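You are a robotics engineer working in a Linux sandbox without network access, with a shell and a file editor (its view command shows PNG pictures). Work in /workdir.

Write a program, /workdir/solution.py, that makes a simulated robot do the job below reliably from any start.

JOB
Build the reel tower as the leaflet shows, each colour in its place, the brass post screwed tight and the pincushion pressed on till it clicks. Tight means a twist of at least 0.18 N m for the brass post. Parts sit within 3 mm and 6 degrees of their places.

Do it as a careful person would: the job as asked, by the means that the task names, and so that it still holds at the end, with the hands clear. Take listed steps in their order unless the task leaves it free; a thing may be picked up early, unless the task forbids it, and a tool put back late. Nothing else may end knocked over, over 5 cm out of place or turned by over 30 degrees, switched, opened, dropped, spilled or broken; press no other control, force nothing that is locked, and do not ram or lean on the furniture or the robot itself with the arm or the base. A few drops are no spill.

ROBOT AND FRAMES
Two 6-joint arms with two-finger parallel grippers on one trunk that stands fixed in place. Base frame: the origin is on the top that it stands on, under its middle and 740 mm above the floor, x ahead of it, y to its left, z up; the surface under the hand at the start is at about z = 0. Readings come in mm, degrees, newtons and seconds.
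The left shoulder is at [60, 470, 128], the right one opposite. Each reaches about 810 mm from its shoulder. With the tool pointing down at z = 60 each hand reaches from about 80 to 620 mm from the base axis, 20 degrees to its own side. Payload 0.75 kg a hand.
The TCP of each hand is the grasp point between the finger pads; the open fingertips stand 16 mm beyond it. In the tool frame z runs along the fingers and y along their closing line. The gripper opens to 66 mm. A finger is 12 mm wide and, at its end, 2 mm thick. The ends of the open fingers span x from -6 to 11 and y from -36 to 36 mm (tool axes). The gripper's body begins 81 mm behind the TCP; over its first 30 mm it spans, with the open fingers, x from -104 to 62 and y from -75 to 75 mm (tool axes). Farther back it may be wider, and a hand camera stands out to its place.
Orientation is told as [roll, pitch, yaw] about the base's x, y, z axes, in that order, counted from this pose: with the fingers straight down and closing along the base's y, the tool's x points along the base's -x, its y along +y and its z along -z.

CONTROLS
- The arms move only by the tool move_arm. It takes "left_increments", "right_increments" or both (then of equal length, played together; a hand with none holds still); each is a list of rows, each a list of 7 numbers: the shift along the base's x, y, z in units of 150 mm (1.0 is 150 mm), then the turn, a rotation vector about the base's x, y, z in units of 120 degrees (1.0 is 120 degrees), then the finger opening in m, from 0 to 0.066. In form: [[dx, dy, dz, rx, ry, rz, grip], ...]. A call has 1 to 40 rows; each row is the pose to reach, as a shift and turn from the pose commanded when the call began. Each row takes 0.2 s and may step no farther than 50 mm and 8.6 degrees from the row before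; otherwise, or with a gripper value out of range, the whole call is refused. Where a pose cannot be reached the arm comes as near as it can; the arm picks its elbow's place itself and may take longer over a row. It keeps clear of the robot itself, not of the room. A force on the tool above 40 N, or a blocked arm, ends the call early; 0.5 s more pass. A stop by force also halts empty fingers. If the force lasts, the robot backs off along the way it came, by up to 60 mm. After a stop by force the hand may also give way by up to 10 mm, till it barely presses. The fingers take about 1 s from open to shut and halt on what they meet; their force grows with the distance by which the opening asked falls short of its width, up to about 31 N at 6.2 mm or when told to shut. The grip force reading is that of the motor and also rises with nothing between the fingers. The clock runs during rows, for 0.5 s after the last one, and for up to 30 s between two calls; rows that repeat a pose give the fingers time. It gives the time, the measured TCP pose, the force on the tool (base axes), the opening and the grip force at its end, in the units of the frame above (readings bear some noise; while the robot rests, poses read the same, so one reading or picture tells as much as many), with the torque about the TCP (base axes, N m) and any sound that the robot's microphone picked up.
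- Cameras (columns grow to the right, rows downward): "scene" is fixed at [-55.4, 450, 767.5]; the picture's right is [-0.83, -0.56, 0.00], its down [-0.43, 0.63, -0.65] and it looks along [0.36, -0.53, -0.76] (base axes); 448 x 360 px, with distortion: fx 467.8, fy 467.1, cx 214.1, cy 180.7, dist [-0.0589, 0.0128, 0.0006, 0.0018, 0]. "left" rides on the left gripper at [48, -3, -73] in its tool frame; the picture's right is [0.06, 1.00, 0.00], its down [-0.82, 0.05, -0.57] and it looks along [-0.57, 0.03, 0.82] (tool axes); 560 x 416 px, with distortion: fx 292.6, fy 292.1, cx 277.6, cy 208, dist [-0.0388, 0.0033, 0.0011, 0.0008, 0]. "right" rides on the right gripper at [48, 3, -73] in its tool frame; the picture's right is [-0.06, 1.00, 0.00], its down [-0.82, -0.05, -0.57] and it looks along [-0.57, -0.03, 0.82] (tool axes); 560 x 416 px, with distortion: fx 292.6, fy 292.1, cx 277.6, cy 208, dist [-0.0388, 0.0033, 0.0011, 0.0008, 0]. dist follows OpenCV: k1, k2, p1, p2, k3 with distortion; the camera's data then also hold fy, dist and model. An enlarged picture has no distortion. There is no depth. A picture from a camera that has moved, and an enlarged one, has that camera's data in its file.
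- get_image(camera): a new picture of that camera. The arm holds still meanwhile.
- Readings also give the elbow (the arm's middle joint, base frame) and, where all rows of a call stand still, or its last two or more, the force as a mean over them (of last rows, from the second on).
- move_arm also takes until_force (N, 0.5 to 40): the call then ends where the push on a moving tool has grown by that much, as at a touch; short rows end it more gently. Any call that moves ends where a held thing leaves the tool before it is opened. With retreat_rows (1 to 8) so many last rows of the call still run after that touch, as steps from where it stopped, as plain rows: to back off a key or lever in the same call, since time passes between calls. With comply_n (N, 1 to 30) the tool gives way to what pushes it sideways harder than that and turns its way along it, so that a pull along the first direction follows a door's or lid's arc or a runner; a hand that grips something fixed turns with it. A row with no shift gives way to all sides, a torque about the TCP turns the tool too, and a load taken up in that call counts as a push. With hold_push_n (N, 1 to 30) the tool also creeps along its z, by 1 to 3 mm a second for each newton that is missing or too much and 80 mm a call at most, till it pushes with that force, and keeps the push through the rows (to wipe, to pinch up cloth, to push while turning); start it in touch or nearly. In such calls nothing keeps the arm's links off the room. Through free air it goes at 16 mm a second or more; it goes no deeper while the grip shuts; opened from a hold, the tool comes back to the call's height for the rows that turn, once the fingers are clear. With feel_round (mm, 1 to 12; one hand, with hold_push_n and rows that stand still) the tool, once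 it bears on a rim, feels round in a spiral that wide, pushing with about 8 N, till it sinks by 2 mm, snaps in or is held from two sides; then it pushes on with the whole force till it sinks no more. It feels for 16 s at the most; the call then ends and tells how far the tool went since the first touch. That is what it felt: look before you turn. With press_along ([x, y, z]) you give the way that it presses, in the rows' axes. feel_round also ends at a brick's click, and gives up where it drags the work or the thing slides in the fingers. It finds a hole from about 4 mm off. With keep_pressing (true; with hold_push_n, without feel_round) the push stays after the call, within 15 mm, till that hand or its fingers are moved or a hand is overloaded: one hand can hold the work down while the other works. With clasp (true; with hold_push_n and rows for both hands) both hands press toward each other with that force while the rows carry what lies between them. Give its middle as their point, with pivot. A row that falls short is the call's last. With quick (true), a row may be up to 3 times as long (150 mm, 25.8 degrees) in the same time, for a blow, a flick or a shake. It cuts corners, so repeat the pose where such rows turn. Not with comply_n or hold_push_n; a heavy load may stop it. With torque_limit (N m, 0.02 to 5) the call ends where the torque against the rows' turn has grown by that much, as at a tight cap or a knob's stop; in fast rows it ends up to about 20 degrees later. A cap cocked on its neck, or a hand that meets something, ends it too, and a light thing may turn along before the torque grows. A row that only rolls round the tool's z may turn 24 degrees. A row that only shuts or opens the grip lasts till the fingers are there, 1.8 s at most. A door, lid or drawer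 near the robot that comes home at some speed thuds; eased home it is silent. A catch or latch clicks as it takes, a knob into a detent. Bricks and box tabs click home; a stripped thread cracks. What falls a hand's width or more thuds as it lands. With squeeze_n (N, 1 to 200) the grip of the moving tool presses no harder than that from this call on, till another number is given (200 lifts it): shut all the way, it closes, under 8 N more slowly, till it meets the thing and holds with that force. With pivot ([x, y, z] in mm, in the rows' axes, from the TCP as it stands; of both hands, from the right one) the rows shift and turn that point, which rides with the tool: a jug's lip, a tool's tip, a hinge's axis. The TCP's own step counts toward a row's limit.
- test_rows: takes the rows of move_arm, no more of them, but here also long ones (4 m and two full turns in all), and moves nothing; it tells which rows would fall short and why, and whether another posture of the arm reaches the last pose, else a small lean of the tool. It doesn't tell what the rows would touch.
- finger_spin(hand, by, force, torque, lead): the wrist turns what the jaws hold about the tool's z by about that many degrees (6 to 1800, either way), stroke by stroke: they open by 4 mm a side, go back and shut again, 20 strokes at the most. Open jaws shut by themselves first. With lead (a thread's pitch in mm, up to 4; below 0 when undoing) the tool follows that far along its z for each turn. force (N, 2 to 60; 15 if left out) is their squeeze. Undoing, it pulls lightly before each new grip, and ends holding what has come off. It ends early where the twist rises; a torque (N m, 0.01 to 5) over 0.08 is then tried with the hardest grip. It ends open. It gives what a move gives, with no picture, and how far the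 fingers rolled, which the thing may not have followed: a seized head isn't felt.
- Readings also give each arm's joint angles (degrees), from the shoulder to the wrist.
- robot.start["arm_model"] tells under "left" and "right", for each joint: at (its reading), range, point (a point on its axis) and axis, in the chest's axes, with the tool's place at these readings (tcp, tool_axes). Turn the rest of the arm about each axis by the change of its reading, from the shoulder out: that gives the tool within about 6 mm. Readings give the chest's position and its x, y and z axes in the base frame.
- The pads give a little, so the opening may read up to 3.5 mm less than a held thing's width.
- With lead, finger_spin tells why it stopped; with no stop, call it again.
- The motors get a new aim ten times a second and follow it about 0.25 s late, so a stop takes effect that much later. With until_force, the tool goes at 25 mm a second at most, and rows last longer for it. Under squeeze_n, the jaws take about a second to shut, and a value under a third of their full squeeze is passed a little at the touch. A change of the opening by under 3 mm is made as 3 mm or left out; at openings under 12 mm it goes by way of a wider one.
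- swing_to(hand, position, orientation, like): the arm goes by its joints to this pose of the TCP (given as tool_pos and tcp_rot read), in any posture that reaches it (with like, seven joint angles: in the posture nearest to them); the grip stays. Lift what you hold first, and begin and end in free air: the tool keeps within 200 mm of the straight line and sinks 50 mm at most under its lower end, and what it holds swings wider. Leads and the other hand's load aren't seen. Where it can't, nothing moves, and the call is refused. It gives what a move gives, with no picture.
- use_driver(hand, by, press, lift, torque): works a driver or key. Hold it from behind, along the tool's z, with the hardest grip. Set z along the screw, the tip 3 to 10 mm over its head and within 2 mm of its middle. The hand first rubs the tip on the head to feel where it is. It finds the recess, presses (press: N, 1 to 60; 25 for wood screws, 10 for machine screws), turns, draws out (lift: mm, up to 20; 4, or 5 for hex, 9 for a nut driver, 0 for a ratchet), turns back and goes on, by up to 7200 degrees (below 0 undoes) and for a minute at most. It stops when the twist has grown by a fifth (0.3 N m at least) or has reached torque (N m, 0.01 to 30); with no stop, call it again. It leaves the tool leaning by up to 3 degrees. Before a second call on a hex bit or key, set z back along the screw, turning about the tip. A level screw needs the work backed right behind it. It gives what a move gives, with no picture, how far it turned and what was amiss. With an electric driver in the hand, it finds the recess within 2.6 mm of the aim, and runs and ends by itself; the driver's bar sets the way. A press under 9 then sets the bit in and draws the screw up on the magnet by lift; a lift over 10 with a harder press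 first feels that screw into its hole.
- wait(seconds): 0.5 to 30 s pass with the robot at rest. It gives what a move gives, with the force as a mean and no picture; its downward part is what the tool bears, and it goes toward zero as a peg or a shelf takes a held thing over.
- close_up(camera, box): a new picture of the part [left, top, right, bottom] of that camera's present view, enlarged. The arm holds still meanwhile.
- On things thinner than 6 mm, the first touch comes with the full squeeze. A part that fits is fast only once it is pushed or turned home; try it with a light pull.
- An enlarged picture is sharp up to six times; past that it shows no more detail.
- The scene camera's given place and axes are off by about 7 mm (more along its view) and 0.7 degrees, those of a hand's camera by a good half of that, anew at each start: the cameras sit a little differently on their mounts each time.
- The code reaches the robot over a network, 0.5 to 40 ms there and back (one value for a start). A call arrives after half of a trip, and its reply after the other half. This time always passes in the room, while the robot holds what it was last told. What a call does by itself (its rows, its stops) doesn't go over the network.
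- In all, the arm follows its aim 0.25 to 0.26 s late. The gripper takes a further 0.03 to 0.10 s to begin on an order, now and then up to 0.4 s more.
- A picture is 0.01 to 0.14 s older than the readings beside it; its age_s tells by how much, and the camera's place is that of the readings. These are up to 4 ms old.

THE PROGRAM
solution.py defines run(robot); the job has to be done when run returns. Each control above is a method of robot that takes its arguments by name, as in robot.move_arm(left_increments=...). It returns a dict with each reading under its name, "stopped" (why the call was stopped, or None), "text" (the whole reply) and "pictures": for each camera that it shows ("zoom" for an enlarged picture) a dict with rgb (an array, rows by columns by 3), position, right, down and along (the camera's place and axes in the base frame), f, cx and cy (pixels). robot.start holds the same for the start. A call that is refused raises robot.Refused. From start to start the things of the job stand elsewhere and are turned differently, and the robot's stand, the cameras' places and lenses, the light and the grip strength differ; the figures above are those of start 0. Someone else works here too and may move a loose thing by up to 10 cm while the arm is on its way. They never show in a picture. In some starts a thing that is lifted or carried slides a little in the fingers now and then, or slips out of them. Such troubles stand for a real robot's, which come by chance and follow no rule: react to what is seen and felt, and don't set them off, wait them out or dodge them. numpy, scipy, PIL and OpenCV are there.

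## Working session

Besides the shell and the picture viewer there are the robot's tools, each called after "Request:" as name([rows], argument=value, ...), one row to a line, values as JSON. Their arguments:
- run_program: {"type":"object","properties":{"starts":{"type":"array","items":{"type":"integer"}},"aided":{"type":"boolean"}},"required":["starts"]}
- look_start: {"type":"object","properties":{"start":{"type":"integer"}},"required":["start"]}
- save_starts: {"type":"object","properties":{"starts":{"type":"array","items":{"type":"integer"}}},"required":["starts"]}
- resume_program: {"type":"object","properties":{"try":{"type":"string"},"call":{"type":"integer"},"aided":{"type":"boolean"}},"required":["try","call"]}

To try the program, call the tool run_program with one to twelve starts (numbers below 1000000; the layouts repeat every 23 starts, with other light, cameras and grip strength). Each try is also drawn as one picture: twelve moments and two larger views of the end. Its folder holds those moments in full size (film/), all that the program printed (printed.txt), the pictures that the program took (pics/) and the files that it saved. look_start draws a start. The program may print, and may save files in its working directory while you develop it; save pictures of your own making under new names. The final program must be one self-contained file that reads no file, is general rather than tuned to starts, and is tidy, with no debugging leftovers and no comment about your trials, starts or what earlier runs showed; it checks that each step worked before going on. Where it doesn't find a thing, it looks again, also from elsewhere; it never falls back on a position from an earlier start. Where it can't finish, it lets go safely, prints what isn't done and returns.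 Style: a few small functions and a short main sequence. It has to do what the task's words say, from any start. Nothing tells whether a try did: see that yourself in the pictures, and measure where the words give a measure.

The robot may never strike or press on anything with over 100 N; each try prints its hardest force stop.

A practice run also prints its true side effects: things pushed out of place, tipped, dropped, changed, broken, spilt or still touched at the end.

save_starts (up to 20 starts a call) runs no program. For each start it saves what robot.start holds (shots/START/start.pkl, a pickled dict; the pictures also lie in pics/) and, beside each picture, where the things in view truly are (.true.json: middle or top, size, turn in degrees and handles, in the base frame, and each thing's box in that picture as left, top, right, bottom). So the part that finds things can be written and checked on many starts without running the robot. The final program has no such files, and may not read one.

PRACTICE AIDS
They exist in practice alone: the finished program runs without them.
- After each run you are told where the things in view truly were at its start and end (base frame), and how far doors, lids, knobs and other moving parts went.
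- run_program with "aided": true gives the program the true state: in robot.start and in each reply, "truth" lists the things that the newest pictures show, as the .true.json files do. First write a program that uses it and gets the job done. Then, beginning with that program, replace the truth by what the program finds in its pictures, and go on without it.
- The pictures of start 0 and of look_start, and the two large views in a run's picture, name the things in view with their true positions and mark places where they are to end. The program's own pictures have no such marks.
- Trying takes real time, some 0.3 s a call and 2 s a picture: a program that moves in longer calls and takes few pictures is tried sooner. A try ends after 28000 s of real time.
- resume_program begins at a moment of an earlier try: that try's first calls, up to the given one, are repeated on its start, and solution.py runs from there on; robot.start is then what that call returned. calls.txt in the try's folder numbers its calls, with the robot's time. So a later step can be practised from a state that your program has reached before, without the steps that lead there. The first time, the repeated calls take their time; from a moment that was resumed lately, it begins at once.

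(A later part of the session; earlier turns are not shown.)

View /workdir/runs/039_start147/film.png

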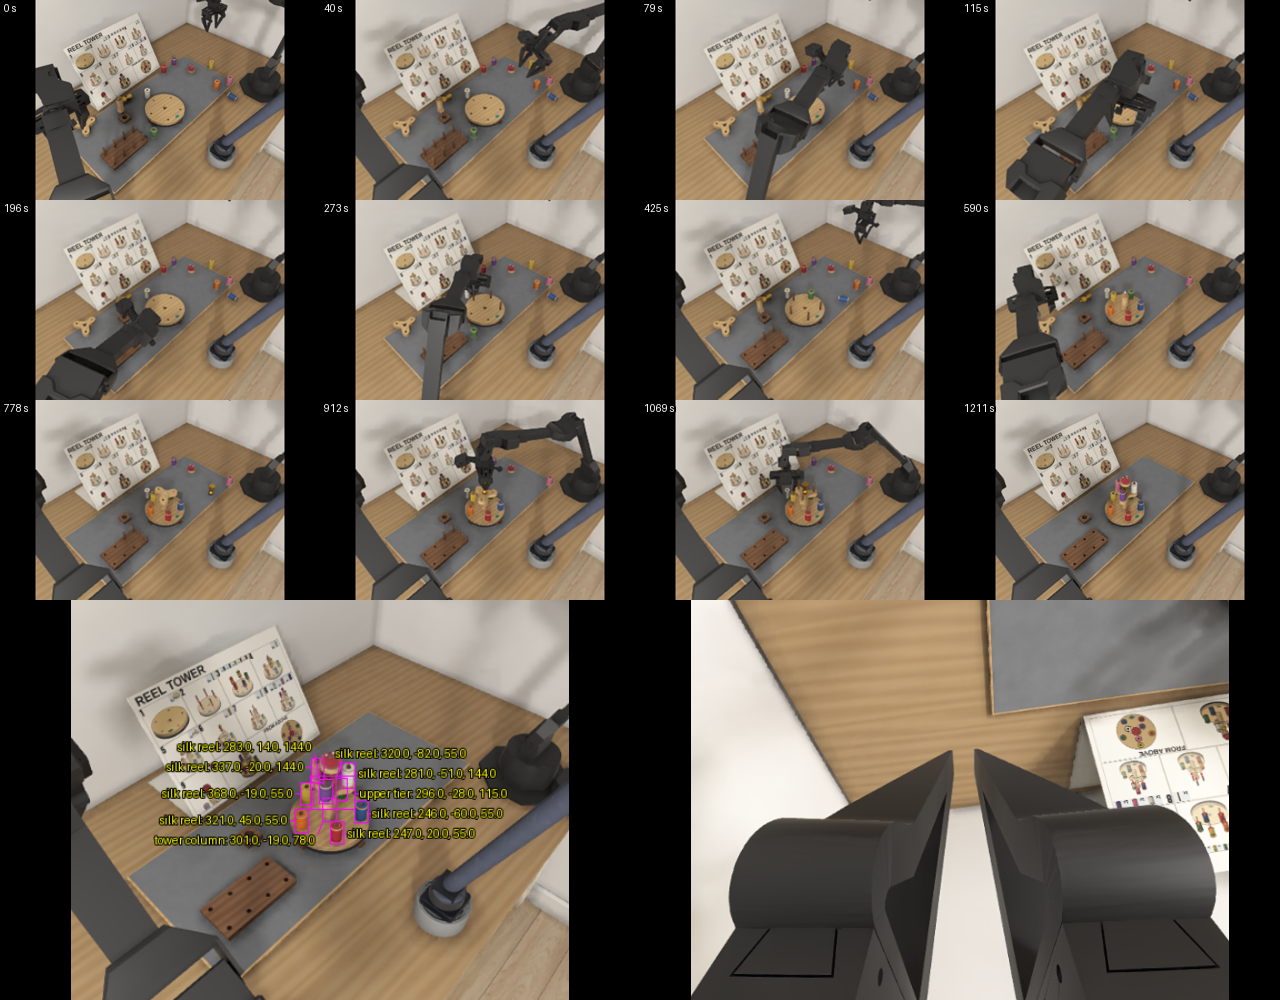

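```bash
cd /workdir && cat > dev/ends.py <<'E'
import sys,glob,cv2,numpy as np
ims=[]
for d in sorted(glob.glob(f'/workdir/runs/{sys.argv[1]}_*')):
    im=cv2.imread(sorted(glob.glob(d+'/film/*'))[-1])
    c=cv2.resize(im[125:285,270:410],None,fx=2.2,fy=2.2,interpolation=cv2.INTER_CUBIC)
    cv2.putText(c,d.split('start')[-1],(4,20),0,.7,(0,255,255),2);ims.append(c)
while len(ims)%6: ims.append(ims[0]*0)
cv2.imwrite('/workdir/pics/m1.png',np.vstack([np.hstack(ims[k:k+6]) for k in range(0,len(ims),6)]))
E
python3 dev/ends.py 039
```

```text
(no output)
```

View /workdir/pics/m1.png

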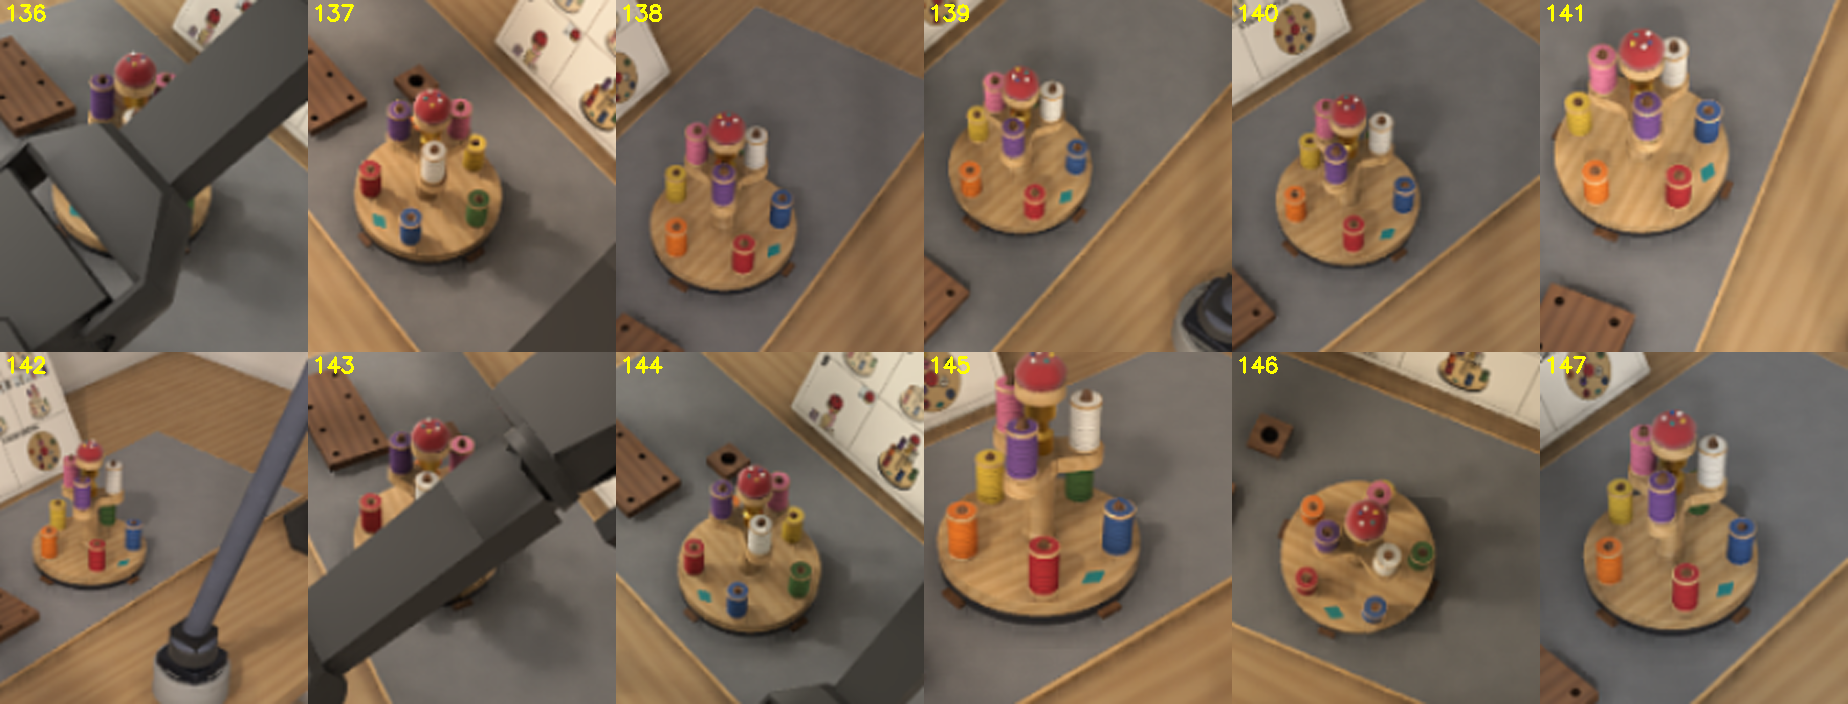

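```bash
cd /workdir && cmp solution.py runs/039_start136/solution.py && echo same; grep -n "#" solution.py | grep -v "# ----" | cut -c1-200; grep -n "open(\|print(\|imwrite\|pickle\|truth" solution.py
```

```text
same
229:CUSHION_BASE = 12.5  # the height of the wood under the velvet
335:    grips: list = ()          # tool poses in the part's frame
336:    lying_grips: list = ()    # more of them, for a part on its side
337:    step: int = 15            # a grip may go round the part's axis by multiples of this
338:    symmetry: int = 15        # the part is the same after a turn of this much
339:    reversible: bool = False  # both ends are alike
340:    flat: bool = False        # it does not fall on its side, and things may lie on it
341:    weight: float = .1        # N
399:    frame: np.ndarray = None  # None while it is not known
400:    last: np.ndarray = None   # where it was before that
590:# Logarithms of red over green, blue over green and brightness, each against the grey of the mat
666:        # For each direction of an edge: how well each pixel bears one out
755:JOINT_LOW = np.array([-100, -40, 14, -168, 12, -168])  # an upper arm that leans back farther can meet the wall
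758:FOLDED = 130.  # the bend of the elbow from which the hand comes near the arm's base
769:        self.errors = np.zeros(15)  # joint offsets, camera mount shift and turn, shoulder shift
770:        self.drift = np.eye(4)      # what is left of them at the present posture
772:        # How each joint gives, in degrees: sag for each N m of load, friction, friction for each N m
785:    # Kinematics
871:    # Readings and pictures
910:        if not self.resting:  # a picture is older than its readings
930:    # Moves
1056:# The plane in which the leaflet leans behind the mat
1058:# The trunk and the arms' bases
1063:WALLS = np.array([705., 715.])  # how far ahead and to either side the room is free
1065:APPROACH, LIFT = 50., 28.  # how far the hand goes straight to a grip, and straight up from it
1066:GAPES = 19., 9.  # how much wider than a part the fingers open to take it, and where there is little room
1076:    lead: float = 0  # how much higher still the part has to come in
1077:    snug: float = 0  # the last of the depth, which takes more than a light push
1078:    landmark: Part = None  # what to take bearings from where the base is too small for that
1126:        self.tried = []  # the tool's poses at the grips since a part was last fitted
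1201:        sunk = pose(np.clip((self.floor(part.corners) - part.corners[:, 2]).max(), 0, 5) * Z)  # by an error of sight
1204:            angles = steps + bearing(start[2]) * part.lying  # so that one of them closes on the level
1307:SURE, PLAUSIBLE, GONE = .45, .26, .12  # merits
1559:TIGHT, SLIPPING = .29, .24  # N m as the wrist reads it, with its own friction: aimed at, and enough if the fingers slip
1560:PLAY = 3.  # how far the tier can turn with the column in its socket
1561:SCREWING_GRIP = tilted(43 * Z) @ inverse(pose(4 * Z))  # on the post's axis
1562:FITTING_GRIPS = {POST: [SCREWING_GRIP], COLUMN: COLUMN.grips[:3]}  # from the others, the column's turn is not seen
1618:    if part.kind is PEG:  # its sides look the same wherever it sits
1808:EASY, AWKWARD = 30., 48.  # a plan's cost from which it is worth one more grip, and two more, to avoid it
1809:REGRIP = 12.  # the cost of one more grip
1811:MISHAPS = Trouble, ValueError, cv2.error  # the last two, where a picture or a posture cannot be worked out
1828:    upper = pegs_and_reels(bench, tier, TIER_HOLES + 14 * Z, TIER_COLOURS, 11)  # listed first, they get the nearest pegs
1841:    turning_over = not part.upright and not part.kind.lying_grips  # which takes a grip from either side
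1912:        if part.kind is CUSHION and part.upright:  # its outline is hard to make out over the tower
1982:                print(f"Trying again: {trouble}.")
1994:        print(f"Stopping: {trouble}.")
1999:    print("Not fitted: " + ", ".join(undone) + "." if undone else "The tower is built.")
```

Request:
run_program(starts=[148,149,150,151,152,153,154,155,156,157,158,159])

```text
start 148: the program ran to its end; ended at 1086 s after 810 calls; force stops 0; side effects: none; picture: runs/040_start148/film.png
truly, at the start (base frame, mm): reel peg middle [255.0, 200.0, 40.0], turned -90.0 degrees; silk reel middle [474.0, -81.0, 31.0], turned -29.0 degrees; reel peg middle [255.0, 152.0, 40.0], turned -90.0 degrees; silk reel middle [186.0, -311.0, 31.0], turned 8.0 degrees; reel peg middle [255.0, 104.0, 40.0], turned -90.0 degrees; silk reel middle [401.0, -407.0, 31.0], turned -115.0 degrees; reel peg middle [255.0, 56.0, 40.0], turned -90.0 degrees; silk reel middle [232.0, -351.0, 31.0], turned 25.0 degrees; reel peg middle [310.0, 200.0, 40.0], turned -90.0 degrees; silk reel middle [243.0, -245.0, 31.0], turned -142.0 degrees; reel peg middle [310.0, 152.0, 40.0], turned -90.0 degrees; silk reel middle [364.0, -351.0, 31.0], turned 126.0 degrees; reel peg middle [310.0, 104.0, 40.0], turned -90.0 degrees; silk reel middle [143.0, -201.0, 22.0], turned -51.0 degrees; reel peg middle [310.0, 56.0, 40.0], turned -90.0 degrees; silk reel middle [416.0, -123.0, 31.0], turned -87.0 degrees
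truly, at the end (base frame, mm): reel peg middle [321.0, -56.0, 50.0], turned -106.0 degrees; silk reel middle [246.0, -81.0, 55.0], turned -38.0 degrees; reel peg middle [367.0, -120.0, 50.0], turned -122.0 degrees; silk reel middle [321.0, -56.0, 55.0], turned 23.0 degrees; reel peg middle [321.0, -183.0, 50.0], turned -122.0 degrees; silk reel middle [366.0, -119.0, 55.0], turned -85.0 degrees; reel peg middle [337.0, -119.0, 142.0], turned 14.0 degrees; silk reel middle [322.0, -183.0, 55.0], turned 70.0 degrees; reel peg middle [246.0, -80.0, 50.0], turned -86.0 degrees; silk reel middle [247.0, -159.0, 55.0], turned -128.0 degrees; reel peg middle [246.0, -159.0, 50.0], turned -4.0 degrees; silk reel middle [281.0, -86.0, 144.0], turned -130.0 degrees; reel peg middle [281.0, -87.0, 142.0], turned -91.0 degrees; silk reel middle [337.0, -120.0, 144.0], turned -127.0 degrees; reel peg middle [281.0, -151.0, 142.0], turned -87.0 degrees; silk reel middle [281.0, -150.0, 144.0], turned -178.0 degrees
Trying again: the red reel is not where it was.
The tower is built.

start 149: the program ran to its end; ended at 1143 s after 854 calls; force stops 0; side effects: none; picture: runs/040_start149/film.png
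truly, at the start (base frame, mm): reel peg middle [255.0, 300.0, 40.0], turned -90.0 degrees; silk reel middle [495.0, -139.0, 31.0], turned 44.0 degrees; reel peg middle [255.0, 252.0, 40.0], turned -90.0 degrees; silk reel middle [181.0, -107.0, 31.0], turned -22.0 degrees; reel peg middle [255.0, 204.0, 40.0], turned -90.0 degrees; silk reel middle [369.0, -438.0, 13.0], turned 177.0 degrees; reel peg middle [255.0, 156.0, 40.0], turned -90.0 degrees; silk reel middle [235.0, -288.0, 31.0], turned -14.0 degrees; reel peg middle [310.0, 300.0, 40.0], turned -90.0 degrees; silk reel middle [186.0, -369.0, 31.0], turned -82.0 degrees; reel peg middle [310.0, 252.0, 40.0], turned -90.0 degrees; silk reel middle [397.0, -330.0, 31.0], turned 91.0 degrees; reel peg middle [310.0, 204.0, 40.0], turned -90.0 degrees; silk reel middle [213.0, -216.0, 31.0], turned 33.0 degrees; reel peg middle [310.0, 156.0, 40.0], turned -90.0 degrees; silk reel middle [317.0, 119.0, 31.0], turned -75.0 degrees
truly, at the end (base frame, mm): silk reel middle [247.0, 19.0, 55.0], turned 30.0 degrees; reel peg middle [367.0, -20.0, 50.0], turned -93.0 degrees; silk reel middle [321.0, 44.0, 55.0], turned -8.0 degrees; reel peg middle [321.0, -83.0, 50.0], turned -79.0 degrees; silk reel middle [367.0, -19.0, 55.0], turned 93.0 degrees; reel peg middle [337.0, -20.0, 142.0], turned -31.0 degrees; silk reel middle [322.0, -83.0, 55.0], turned 1.0 degrees; silk reel middle [245.0, -59.0, 55.0], turned -53.0 degrees; silk reel middle [281.0, 12.0, 144.0], turned -164.0 degrees; reel peg middle [282.0, 13.0, 142.0], turned -102.0 degrees; silk reel middle [336.0, -20.0, 144.0], turned -25.0 degrees; silk reel middle [281.0, -51.0, 144.0], turned -136.0 degrees; tower column middle [300.0, -20.0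, 78.0], turned 150.0 degrees; upper tier middle [309.0, -20.0, 115.0], turned -91.0 degrees; brass post middle [300.0, -20.0, 152.0], turned -23.0 degrees; tower pincushion middle [300.0, -20.0, 190.0], turned 37.0 degrees
Trying again: the brass post cannot be lined up with its seat.
The tower is built.

start 150: the program ran to its end; ended at 1146 s after 814 calls; force stops 0; side effects: none; picture: runs/040_start150/film.png
truly, at the start (base frame, mm): reel peg middle [255.0, 200.0, 40.0], turned -90.0 degrees; silk reel middle [315.0, -328.0, 31.0], turned -90.0 degrees; reel peg middle [255.0, 152.0, 40.0], turned -90.0 degrees; silk reel middle [149.0, -316.0, 13.0], turned -89.0 degrees; reel peg middle [255.0, 104.0, 40.0], turned -90.0 degrees; silk reel middle [369.0, -382.0, 31.0], turned -115.0 degrees; reel peg middle [255.0, 56.0, 40.0], turned -90.0 degrees; silk reel middle [248.0, -249.0, 31.0], turned -54.0 degrees; reel peg middle [310.0, 200.0, 40.0], turned -90.0 degrees; silk reel middle [207.0, -349.0, 31.0], turned 98.0 degrees; reel peg middle [310.0, 152.0, 40.0], turned -90.0 degrees; silk reel middle [467.0, -405.0, 31.0], turned -107.0 degrees; reel peg middle [310.0, 104.0, 40.0], turned -90.0 degrees; silk reel middle [184.0, -408.0, 31.0], turned 8.0 degrees; reel peg middle [310.0, 56.0, 40.0], turned -90.0 degrees; silk reel middle [432.0, -133.0, 31.0], turned 149.0 degrees
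truly, at the end (base frame, mm): reel peg middle [321.0, -56.0, 50.0], turned -93.0 degrees; silk reel middle [247.0, -80.0, 55.0], turned -61.0 degrees; reel peg middle [367.0, -120.0, 50.0], turned -125.0 degrees; silk reel middle [322.0, -55.0, 55.0], turned -143.0 degrees; silk reel middle [367.0, -119.0, 55.0], turned -87.0 degrees; reel peg middle [337.0, -120.0, 142.0], turned 31.0 degrees; silk reel middle [321.0, -182.0, 55.0], turned -56.0 degrees; reel peg middle [246.0, -80.0, 50.0], turned -122.0 degrees; silk reel middle [246.0, -158.0, 55.0], turned 97.0 degrees; silk reel middle [282.0, -87.0, 144.0], turned 43.0 degrees; reel peg middle [282.0, -87.0, 142.0], turned -109.0 degrees; silk reel middle [338.0, -119.0, 144.0], turned -53.0 degrees; reel peg middle [282.0, -151.0, 142.0], turned -94.0 degrees; silk reel middle [282.0, -151.0, 144.0], turned 89.0 degrees; tower column middle [300.0, -119.0, 78.0], turned -90.0 degrees; upper tier middle [295.0, -111.0, 115.0], turned 30.0 degrees
The tower is built.

start 151: the program ran to its end; ended at 1229 s after 913 calls; force stops 0; side effects: none; picture: runs/040_start151/film.png
truly, at the start (base frame, mm): reel peg middle [255.0, 200.0, 40.0], turned -90.0 degrees; silk reel middle [492.0, -145.0, 31.0], turned -63.0 degrees; reel peg middle [255.0, 152.0, 40.0], turned -90.0 degrees; silk reel middle [221.0, -503.0, 31.0], turned 82.0 degrees; reel peg middle [255.0, 104.0, 40.0], turned -90.0 degrees; silk reel middle [386.0, -549.0, 13.0], turned 1.0 degrees; reel peg middle [255.0, 56.0, 40.0], turned -90.0 degrees; silk reel middle [206.0, -400.0, 31.0], turned -107.0 degrees; reel peg middle [310.0, 200.0, 40.0], turned -90.0 degrees; reel peg middle [310.0, 152.0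, 40.0], turned -90.0 degrees; silk reel middle [358.0, -441.0, 31.0], turned 155.0 degrees; reel peg middle [310.0, 104.0, 40.0], turned -90.0 degrees; silk reel middle [162.0, -124.0, 22.0], turned 5.0 degrees; reel peg middle [310.0, 56.0, 40.0], turned -90.0 degrees; silk reel middle [461.0, -339.0, 31.0], turned 97.0 degrees; tower column middle [423.0, -261.0, 67.0], turned 104.0 degrees
truly, at the end (base frame, mm): reel peg middle [321.0, -56.0, 50.0], turned -91.0 degrees; silk reel middle [246.0, -81.0, 55.0], turned -94.0 degrees; reel peg middle [368.0, -120.0, 50.0], turned -123.0 degrees; silk reel middle [322.0, -55.0, 55.0], turned 157.0 degrees; reel peg middle [321.0, -183.0, 50.0], turned -124.0 degrees; silk reel middle [367.0, -120.0, 55.0], turned -5.0 degrees; reel peg middle [338.0, -119.0, 142.0], turned 29.0 degrees; silk reel middle [322.0, -183.0, 55.0], turned -93.0 degrees; reel peg middle [246.0, -80.0, 50.0], turned -105.0 degrees; silk reel middle [245.0, -159.0, 55.0], turned -12.0 degrees; reel peg middle [246.0, -159.0, 50.0], turned 13.0 degrees; silk reel middle [282.0, -86.0, 144.0], turned -85.0 degrees; reel peg middle [282.0, -87.0, 142.0], turned -105.0 degrees; silk reel middle [338.0, -119.0, 144.0], turned -72.0 degrees; silk reel middle [282.0, -150.0, 144.0], turned 138.0 degrees; tower column middle [300.0, -119.0, 78.0], turned 151.0 degrees
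The tower is built.

start 152: the program ran to its end; ended at 1124 s after 834 calls; force stops 0; side effects: none; picture: runs/040_start152/film.png
truly, at the start (base frame, mm): reel peg middle [255.0, 200.0, 40.0], turned -90.0 degrees; silk reel middle [366.0, -296.0, 31.0], turned -24.0 degrees; reel peg middle [255.0, 152.0, 40.0], turned -90.0 degrees; silk reel middle [227.0, -461.0, 31.0], turned 78.0 degrees; reel peg middle [255.0, 104.0, 40.0], turned -90.0 degrees; silk reel middle [317.0, -495.0, 31.0], turned -143.0 degrees; reel peg middle [255.0, 56.0, 40.0], turned -90.0 degrees; silk reel middle [32.0, -176.0, 22.0], turned -145.0 degrees; reel peg middle [310.0, 200.0, 40.0], turned -90.0 degrees; silk reel middle [223.0, -243.0, 31.0], turned 109.0 degrees; reel peg middle [310.0, 152.0, 40.0], turned -90.0 degrees; silk reel middle [385.0, -363.0, 31.0], turned 73.0 degrees; reel peg middle [310.0, 104.0, 40.0], turned -90.0 degrees; reel peg middle [310.0, 56.0, 40.0], turned -90.0 degrees; silk reel middle [436.0, -74.0, 31.0], turned 28.0 degrees; upper tier middle [344.0, 277.0, 15.0], turned -95.0 degrees
truly, at the end (base frame, mm): reel peg middle [321.0, -55.0, 50.0], turned -102.0 degrees; silk reel middle [245.0, -80.0, 55.0], turned 6.0 degrees; reel peg middle [367.0, -119.0, 50.0], turned -103.0 degrees; silk reel middle [321.0, -55.0, 55.0], turned 139.0 degrees; silk reel middle [368.0, -119.0, 55.0], turned -97.0 degrees; reel peg middle [337.0, -120.0, 142.0], turned 15.0 degrees; silk reel middle [322.0, -183.0, 55.0], turned 171.0 degrees; silk reel middle [245.0, -158.0, 55.0], turned 124.0 degrees; silk reel middle [282.0, -87.0, 144.0], turned 179.0 degrees; reel peg middle [282.0, -87.0, 142.0], turned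 -106.0 degrees; silk reel middle [337.0, -121.0, 144.0], turned 6.0 degrees; reel peg middle [281.0, -152.0, 142.0], turned -89.0 degrees; silk reel middle [282.0, -151.0, 144.0], turned 58.0 degrees; tower column middle [300.0, -120.0, 78.0], turned 151.0 degrees; upper tier middle [295.0, -128.0, 115.0], turned 149.0 degrees; brass post middle [300.0, -120.0, 152.0], turned 157.0 degrees
The tower is built.

start 153: the program ran to its end; ended at 1082 s after 800 calls; force stops 0; side effects: none; picture: runs/040_start153/film.png
truly, at the start (base frame, mm): reel peg middle [255.0, 250.0, 40.0], turned -90.0 degrees; silk reel middle [444.0, -66.0, 31.0], turned -13.0 degrees; reel peg middle [255.0, 202.0, 40.0], turned -90.0 degrees; silk reel middle [134.0, -283.0, 13.0], turned -98.0 degrees; reel peg middle [255.0, 154.0, 40.0], turned -90.0 degrees; silk reel middle [363.0, -430.0, 31.0], turned 42.0 degrees; reel peg middle [255.0, 106.0, 40.0], turned -90.0 degrees; silk reel middle [180.0, -379.0, 31.0], turned 9.0 degrees; reel peg middle [310.0, 250.0, 40.0], turned -90.0 degrees; silk reel middle [272.0, -289.0, 31.0], turned 180.0 degrees; reel peg middle [310.0, 202.0, 40.0], turned -90.0 degrees; silk reel middle [454.0, -353.0, 31.0], turned -102.0 degrees; reel peg middle [310.0, 154.0, 40.0], turned -90.0 degrees; silk reel middle [130.0, -215.0, 13.0], turned -97.0 degrees; reel peg middle [310.0, 106.0, 40.0], turned -90.0 degrees; silk reel middle [474.0, -190.0, 31.0], turned 4.0 degrees
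truly, at the end (base frame, mm): reel peg middle [321.0, -5.0, 50.0], turned -109.0 degrees; silk reel middle [246.0, -29.0, 55.0], turned 2.0 degrees; reel peg middle [367.0, -70.0, 50.0], turned -74.0 degrees; silk reel middle [321.0, -5.0, 55.0], turned 45.0 degrees; reel peg middle [321.0, -133.0, 50.0], turned -102.0 degrees; silk reel middle [367.0, -70.0, 55.0], turned 49.0 degrees; reel peg middle [338.0, -70.0, 142.0], turned 0.0 degrees; silk reel middle [322.0, -133.0, 55.0], turned 24.0 degrees; reel peg middle [246.0, -30.0, 50.0], turned -124.0 degrees; silk reel middle [247.0, -108.0, 55.0], turned -165.0 degrees; reel peg middle [246.0, -109.0, 50.0], turned -75.0 degrees; silk reel middle [282.0, -37.0, 144.0], turned 3.0 degrees; reel peg middle [282.0, -37.0, 142.0], turned -107.0 degrees; silk reel middle [338.0, -70.0, 144.0], turned 45.0 degrees; silk reel middle [282.0, -101.0, 144.0], turned 16.0 degrees; tower column middle [300.0, -69.0, 78.0], turned 31.0 degrees
Trying again: the yellow reel is not where it was.
The tower is built.

start 154: the program ran to its end; ended at 1182 s after 918 calls; force stops 0; side effects: none; picture: runs/040_start154/film.png
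truly, at the start (base frame, mm): reel peg middle [255.0, 200.0, 40.0], turned -90.0 degrees; silk reel middle [458.0, -12.0, 31.0], turned 136.0 degrees; reel peg middle [255.0, 152.0, 40.0], turned -90.0 degrees; silk reel middle [215.0, -377.0, 31.0], turned -29.0 degrees; reel peg middle [255.0, 104.0, 40.0], turned -90.0 degrees; silk reel middle [355.0, -544.0, 13.0], turned 180.0 degrees; reel peg middle [255.0, 56.0, 40.0], turned -90.0 degrees; silk reel middle [146.0, -73.0, 22.0], turned 20.0 degrees; reel peg middle [310.0, 200.0, 40.0], turned -90.0 degrees; silk reel middle [162.0, -185.0, 22.0], turned -17.0 degrees; reel peg middle [310.0, 152.0, 40.0], turned -90.0 degrees; silk reel middle [332.0, -348.0, 31.0], turned 54.0 degrees; reel peg middle [310.0, 104.0, 40.0], turned -90.0 degrees; silk reel middle [42.0, -227.0, 22.0], turned -123.0 degrees; reel peg middle [310.0, 56.0, 40.0], turned -90.0 degrees; silk reel middle [480.0, -296.0, 31.0], turned 67.0 degrees
truly, at the end (base frame, mm): silk reel middle [246.0, -79.0, 55.0], turned 151.0 degrees; reel peg middle [367.0, -120.0, 50.0], turned -123.0 degrees; silk reel middle [320.0, -56.0, 55.0], turned 1.0 degrees; reel peg middle [321.0, -184.0, 50.0], turned -124.0 degrees; silk reel middle [367.0, -120.0, 55.0], turned -57.0 degrees; reel peg middle [337.0, -120.0, 142.0], turned 1.0 degrees; silk reel middle [321.0, -184.0, 55.0], turned -10.0 degrees; silk reel middle [246.0, -158.0, 55.0], turned -32.0 degrees; reel peg middle [246.0, -159.0, 50.0], turned 0.0 degrees; silk reel middle [281.0, -87.0, 144.0], turned 143.0 degrees; reel peg middle [281.0, -87.0, 142.0], turned -106.0 degrees; silk reel middle [338.0, -120.0, 144.0], turned 146.0 degrees; silk reel middle [282.0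, -151.0, 144.0], turned 97.0 degrees; tower column middle [300.0, -120.0, 78.0], turned -90.0 degrees; upper tier middle [295.0, -128.0, 115.0], turned 150.0 degrees; brass post middle [300.0, -120.0, 152.0], turned -68.0 degrees
Trying again: the yellow reel cannot be lined up with its seat.
The tower is built.

start 155: the program ran to its end; ended at 1128 s after 800 calls; force stops 0; side effects: none; picture: runs/040_start155/film.png
truly, at the start (base frame, mm): reel peg middle [255.0, 200.0, 40.0], turned -90.0 degrees; silk reel middle [344.0, -282.0, 31.0], turned 100.0 degrees; reel peg middle [255.0, 152.0, 40.0], turned -90.0 degrees; silk reel middle [229.0, -492.0, 31.0], turned 14.0 degrees; reel peg middle [255.0, 104.0, 40.0], turned -90.0 degrees; silk reel middle [461.0, -409.0, 31.0], turned -64.0 degrees; reel peg middle [255.0, 56.0, 40.0], turned -90.0 degrees; silk reel middle [194.0, -325.0, 31.0], turned 141.0 degrees; reel peg middle [310.0, 200.0, 40.0], turned -90.0 degrees; silk reel middle [249.0, -255.0, 31.0], turned 56.0 degrees; reel peg middle [310.0, 152.0, 40.0], turned -90.0 degrees; silk reel middle [376.0, -507.0, 31.0], turned 176.0 degrees; reel peg middle [310.0, 104.0, 40.0], turned -90.0 degrees; silk reel middle [66.0, -301.0, 22.0], turned -99.0 degrees; reel peg middle [310.0, 56.0, 40.0], turned -90.0 degrees; silk reel middle [466.0, -281.0, 31.0], turned -124.0 degrees
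truly, at the end (base frame, mm): silk reel middle [247.0, -80.0, 55.0], turned 130.0 degrees; reel peg middle [368.0, -119.0, 50.0], turned -121.0 degrees; silk reel middle [322.0, -56.0, 55.0], turned 88.0 degrees; silk reel middle [368.0, -120.0, 55.0], turned -31.0 degrees; reel peg middle [338.0, -120.0, 142.0], turned 33.0 degrees; silk reel middle [321.0, -183.0, 55.0], turned 140.0 degrees; silk reel middle [247.0, -159.0, 55.0], turned 71.0 degrees; reel peg middle [246.0, -159.0, 50.0], turned 2.0 degrees; silk reel middle [283.0, -87.0, 144.0], turned -49.0 degrees; reel peg middle [283.0, -87.0, 142.0], turned -107.0 degrees; silk reel middle [338.0, -121.0, 144.0], turned 169.0 degrees; reel peg middle [282.0, -151.0, 142.0], turned -92.0 degrees; silk reel middle [282.0, -151.0, 144.0], turned -114.0 degrees; tower column middle [300.0, -119.0, 78.0], turned -89.0 degrees; upper tier middle [310.0, -120.0, 115.0], turned -91.0 degrees; brass post middle [300.0, -119.0, 152.0], turned 160.0 degrees
The tower is built.

start 156: the program ran to its end; ended at 1265 s after 937 calls; force stops 0; side effects: none; picture: runs/040_start156/film.png
truly, at the start (base frame, mm): reel peg middle [255.0, 300.0, 40.0], turned -90.0 degrees; silk reel middle [315.0, -228.0, 31.0], turned -90.0 degrees; reel peg middle [255.0, 252.0, 40.0], turned -90.0 degrees; silk reel middle [185.0, -340.0, 31.0], turned 175.0 degrees; reel peg middle [255.0, 204.0, 40.0], turned -90.0 degrees; silk reel middle [317.0, -284.0, 31.0], turned -76.0 degrees; reel peg middle [255.0, 156.0, 40.0], turned -90.0 degrees; silk reel middle [206.0, -262.0, 31.0], turned 23.0 degrees; reel peg middle [310.0, 300.0, 40.0], turned -90.0 degrees; silk reel middle [255.0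, -344.0, 31.0], turned -90.0 degrees; reel peg middle [310.0, 252.0, 40.0], turned -90.0 degrees; silk reel middle [287.0, -442.0, 13.0], turned -2.0 degrees; reel peg middle [310.0, 204.0, 40.0], turned -90.0 degrees; silk reel middle [183.0, -443.0, 13.0], turned 172.0 degrees; reel peg middle [310.0, 156.0, 40.0], turned -90.0 degrees; silk reel middle [470.0, -96.0, 31.0], turned -13.0 degrees
truly, at the end (base frame, mm): reel peg middle [321.0, 44.0, 50.0], turned -102.0 degrees; silk reel middle [245.0, 19.0, 55.0], turned -60.0 degrees; reel peg middle [367.0, -20.0, 50.0], turned -86.0 degrees; silk reel middle [321.0, 45.0, 55.0], turned -48.0 degrees; silk reel middle [367.0, -21.0, 55.0], turned -75.0 degrees; reel peg middle [337.0, -21.0, 142.0], turned -28.0 degrees; reel peg middle [246.0, 20.0, 50.0], turned -124.0 degrees; silk reel middle [245.0, -59.0, 55.0], turned -36.0 degrees; reel peg middle [246.0, -59.0, 50.0], turned -100.0 degrees; silk reel middle [282.0, 13.0, 144.0], turned 179.0 degrees; reel peg middle [282.0, 13.0, 142.0], turned -108.0 degrees; silk reel middle [337.0, -22.0, 144.0], turned -176.0 degrees; silk reel middle [281.0, -50.0, 144.0], turned 3.0 degrees; tower column middle [300.0, -19.0, 78.0], turned 29.0 degrees; upper tier middle [296.0, -11.0, 115.0], turned 28.0 degrees; brass post middle [300.0, -19.0, 152.0], turned -32.0 degrees
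Trying again: the blue reel is not where it was.
Trying again: the right hand cannot reach there.
The tower is built.

start 157: the program ran to its end; ended at 1203 s after 901 calls; force stops 0; side effects: none; picture: runs/040_start157/film.png
truly, at the start (base frame, mm): reel peg middle [255.0, 200.0, 40.0], turned -90.0 degrees; silk reel middle [448.0, -115.0, 31.0], turned 51.0 degrees; reel peg middle [255.0, 152.0, 40.0], turned -90.0 degrees; silk reel middle [161.0, -143.0, 22.0], turned -88.0 degrees; reel peg middle [255.0, 104.0, 40.0], turned -90.0 degrees; silk reel middle [330.0, -502.0, 31.0], turned 93.0 degrees; reel peg middle [255.0, 56.0, 40.0], turned -90.0 degrees; silk reel middle [198.0, -473.0, 31.0], turned 12.0 degrees; reel peg middle [310.0, 200.0, 40.0], turned -90.0 degrees; silk reel middle [250.0, -345.0, 31.0], turned 164.0 degrees; reel peg middle [310.0, 152.0, 40.0], turned -90.0 degrees; silk reel middle [320.0, -433.0, 31.0], turned -163.0 degrees; reel peg middle [310.0, 104.0, 40.0], turned -90.0 degrees; silk reel middle [262.0, -244.0, 31.0], turned -127.0 degrees; reel peg middle [310.0, 56.0, 40.0], turned -90.0 degrees; silk reel middle [355.0, -245.0, 31.0], turned -22.0 degrees
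truly, at the end (base frame, mm): reel peg middle [321.0, -56.0, 50.0], turned -106.0 degrees; silk reel middle [246.0, -80.0, 55.0], turned 66.0 degrees; reel peg middle [367.0, -119.0, 50.0], turned -122.0 degrees; silk reel middle [321.0, -56.0, 55.0], turned -103.0 degrees; reel peg middle [321.0, -183.0, 50.0], turned -122.0 degrees; silk reel middle [368.0, -120.0, 55.0], turned 153.0 degrees; reel peg middle [338.0, -121.0, 142.0], turned 17.0 degrees; silk reel middle [321.0, -184.0, 55.0], turned 58.0 degrees; silk reel middle [246.0, -158.0, 55.0], turned -166.0 degrees; reel peg middle [246.0, -159.0, 50.0], turned 15.0 degrees; silk reel middle [282.0, -87.0, 144.0], turned -59.0 degrees; reel peg middle [283.0, -87.0, 142.0], turned -108.0 degrees; silk reel middle [338.0, -121.0, 144.0], turned 111.0 degrees; reel peg middle [281.0, -151.0, 142.0], turned -89.0 degrees; silk reel middle [282.0, -150.0, 144.0], turned 7.0 degrees; tower column middle [300.0, -119.0, 78.0], turned -91.0 degrees
The tower is built.

start 158: the program ran to its end; ended at 1210 s after 900 calls; force stops 0; side effects: none; picture: runs/040_start158/film.png
truly, at the start (base frame, mm): reel peg middle [255.0, 200.0, 40.0], turned -90.0 degrees; silk reel middle [347.0, -270.0, 31.0], turned 75.0 degrees; reel peg middle [255.0, 152.0, 40.0], turned -90.0 degrees; silk reel middle [212.0, -509.0, 31.0], turned 134.0 degrees; reel peg middle [255.0, 104.0, 40.0], turned -90.0 degrees; silk reel middle [409.0, -355.0, 31.0], turned -64.0 degrees; reel peg middle [255.0, 56.0, 40.0], turned -90.0 degrees; silk reel middle [195.0, -297.0, 31.0], turned -167.0 degrees; reel peg middle [310.0, 200.0, 40.0], turned -90.0 degrees; silk reel middle [229.0, -411.0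, 31.0], turned -179.0 degrees; reel peg middle [310.0, 152.0, 40.0], turned -90.0 degrees; silk reel middle [365.0, -440.0, 31.0], turned 149.0 degrees; reel peg middle [310.0, 104.0, 40.0], turned -90.0 degrees; silk reel middle [141.0, -32.0, 13.0], turned 93.0 degrees; reel peg middle [310.0, 56.0, 40.0], turned -90.0 degrees; silk reel middle [454.0, -142.0, 31.0], turned 168.0 degrees
truly, at the end (base frame, mm): silk reel middle [246.0, -81.0, 55.0], turned 90.0 degrees; reel peg middle [368.0, -119.0, 50.0], turned -122.0 degrees; silk reel middle [321.0, -55.0, 55.0], turned -150.0 degrees; reel peg middle [321.0, -183.0, 50.0], turned -121.0 degrees; silk reel middle [368.0, -119.0, 55.0], turned -33.0 degrees; reel peg middle [338.0, -120.0, 142.0], turned -2.0 degrees; silk reel middle [321.0, -183.0, 55.0], turned 179.0 degrees; silk reel middle [246.0, -159.0, 55.0], turned -148.0 degrees; silk reel middle [282.0, -87.0, 144.0], turned -106.0 degrees; reel peg middle [283.0, -87.0, 142.0], turned -103.0 degrees; silk reel middle [338.0, -120.0, 144.0], turned -165.0 degrees; silk reel middle [282.0, -151.0, 144.0], turned -161.0 degrees; tower column middle [300.0, -119.0, 78.0], turned 30.0 degrees; upper tier middle [296.0, -111.0, 115.0], turned 29.0 degrees; brass post middle [300.0, -119.0, 152.0], turned -55.0 degrees; tower pincushion middle [300.0, -119.0, 190.0], turned 2.0 degrees
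The tower is built.

start 159: the program ran to its end; ended at 1176 s after 872 calls; force stops 0; side effects: none; picture: runs/040_start159/film.png
truly, at the start (base frame, mm): reel peg middle [255.0, 200.0, 40.0], turned -90.0 degrees; silk reel middle [418.0, -177.0, 31.0], turned -42.0 degrees; reel peg middle [255.0, 152.0, 40.0], turned -90.0 degrees; silk reel middle [203.0, -241.0, 31.0], turned -83.0 degrees; reel peg middle [255.0, 104.0, 40.0], turned -90.0 degrees; silk reel middle [399.0, -462.0, 31.0], turned -89.0 degrees; reel peg middle [255.0, 56.0, 40.0], turned -90.0 degrees; silk reel middle [275.0, -335.0, 31.0], turned -80.0 degrees; reel peg middle [310.0, 200.0, 40.0], turned -90.0 degrees; silk reel middle [242.0, -285.0, 31.0], turned -70.0 degrees; reel peg middle [310.0, 152.0, 40.0], turned -90.0 degrees; silk reel middle [490.0, -385.0, 31.0], turned -173.0 degrees; reel peg middle [310.0, 104.0, 40.0], turned -90.0 degrees; silk reel middle [206.0, -481.0, 31.0], turned 172.0 degrees; reel peg middle [310.0, 56.0, 40.0], turned -90.0 degrees; silk reel middle [481.0, -213.0, 31.0], turned 137.0 degrees
truly, at the end (base frame, mm): reel peg middle [321.0, -55.0, 50.0], turned -108.0 degrees; silk reel middle [247.0, -80.0, 55.0], turned -13.0 degrees; reel peg middle [367.0, -119.0, 50.0], turned -123.0 degrees; silk reel middle [322.0, -55.0, 55.0], turned -83.0 degrees; silk reel middle [367.0, -119.0, 55.0], turned -45.0 degrees; reel peg middle [337.0, -119.0, 142.0], turned 9.0 degrees; silk reel middle [321.0, -183.0, 55.0], turned -34.0 degrees; silk reel middle [247.0, -159.0, 55.0], turned -105.0 degrees; reel peg middle [246.0, -158.0, 50.0], turned 1.0 degrees; silk reel middle [282.0, -88.0, 144.0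], turned -9.0 degrees; reel peg middle [282.0, -88.0, 142.0], turned -93.0 degrees; silk reel middle [337.0, -119.0, 144.0], turned 170.0 degrees; reel peg middle [282.0, -151.0, 142.0], turned -87.0 degrees; silk reel middle [282.0, -151.0, 144.0], turned 165.0 degrees; tower column middle [300.0, -119.0, 78.0], turned -88.0 degrees; upper tier middle [296.0, -128.0, 115.0], turned 151.0 degrees
The tower is built.
```

```bash
cd /workdir && python3 dev/ends.py 040; cmp solution.py runs/040_start159/solution.py && echo same; cat runs/039_*/printed.txt runs/040_*/printed.txt | sort | uniq -c; grep -il "thud\|crack" runs/039_*/calls.txt runs/040_*/calls.txt; grep -hv "s \(move_arm\|wait\|close_up\|get_image\|swing_to\|test_rows\)$" runs/039_*/calls.txt runs/040_*/calls.txt | cut -d' ' -f4- | cut -c1-90 | sort | uniq -c | sort -rn | head
```

```text
same
     24 The tower is built.
      1 Trying again: the blue reel is not where it was.
      1 Trying again: the brass post cannot be lined up with its seat.
      1 Trying again: the left arm was stopped: stopped in row 1 (left hand): the held thing left the tool; the commanded pose is now the measured one.
      1 Trying again: the left arm was stopped: stopped in row 4 (left hand): the held thing left the tool; the commanded pose is now the measured one.
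      1 Trying again: the pink reel is not where it was.
      2 Trying again: the red reel is not where it was.
      1 Trying again: the right hand cannot reach there.
      1 Trying again: the tier is not where it was.
      3 Trying again: the yellow reel cannot be lined up with its seat.
      1 Trying again: the yellow reel is not where it was.
```

View /workdir/pics/m1.png

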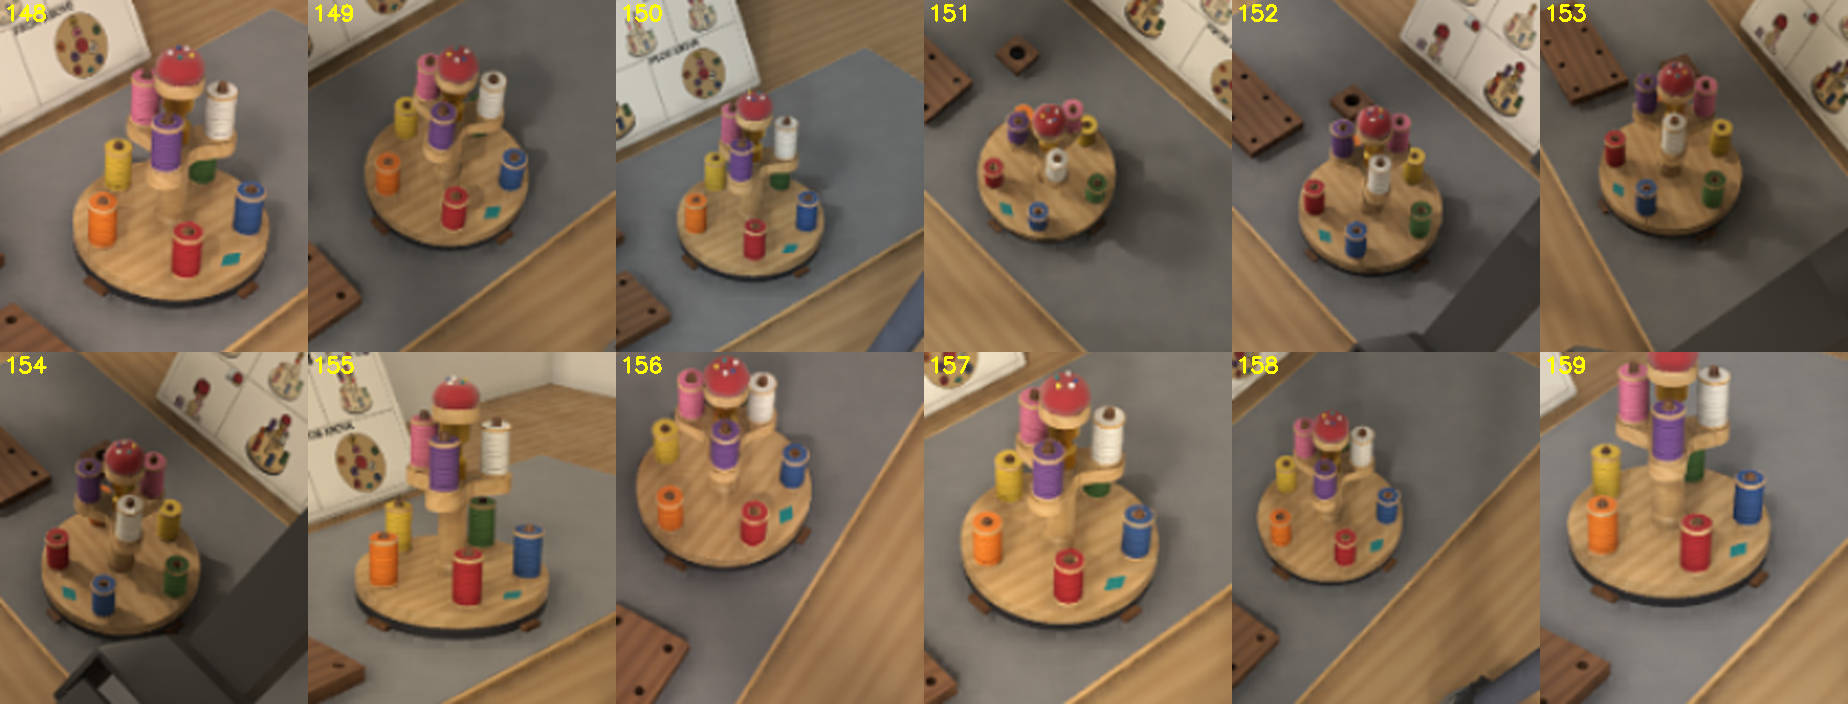

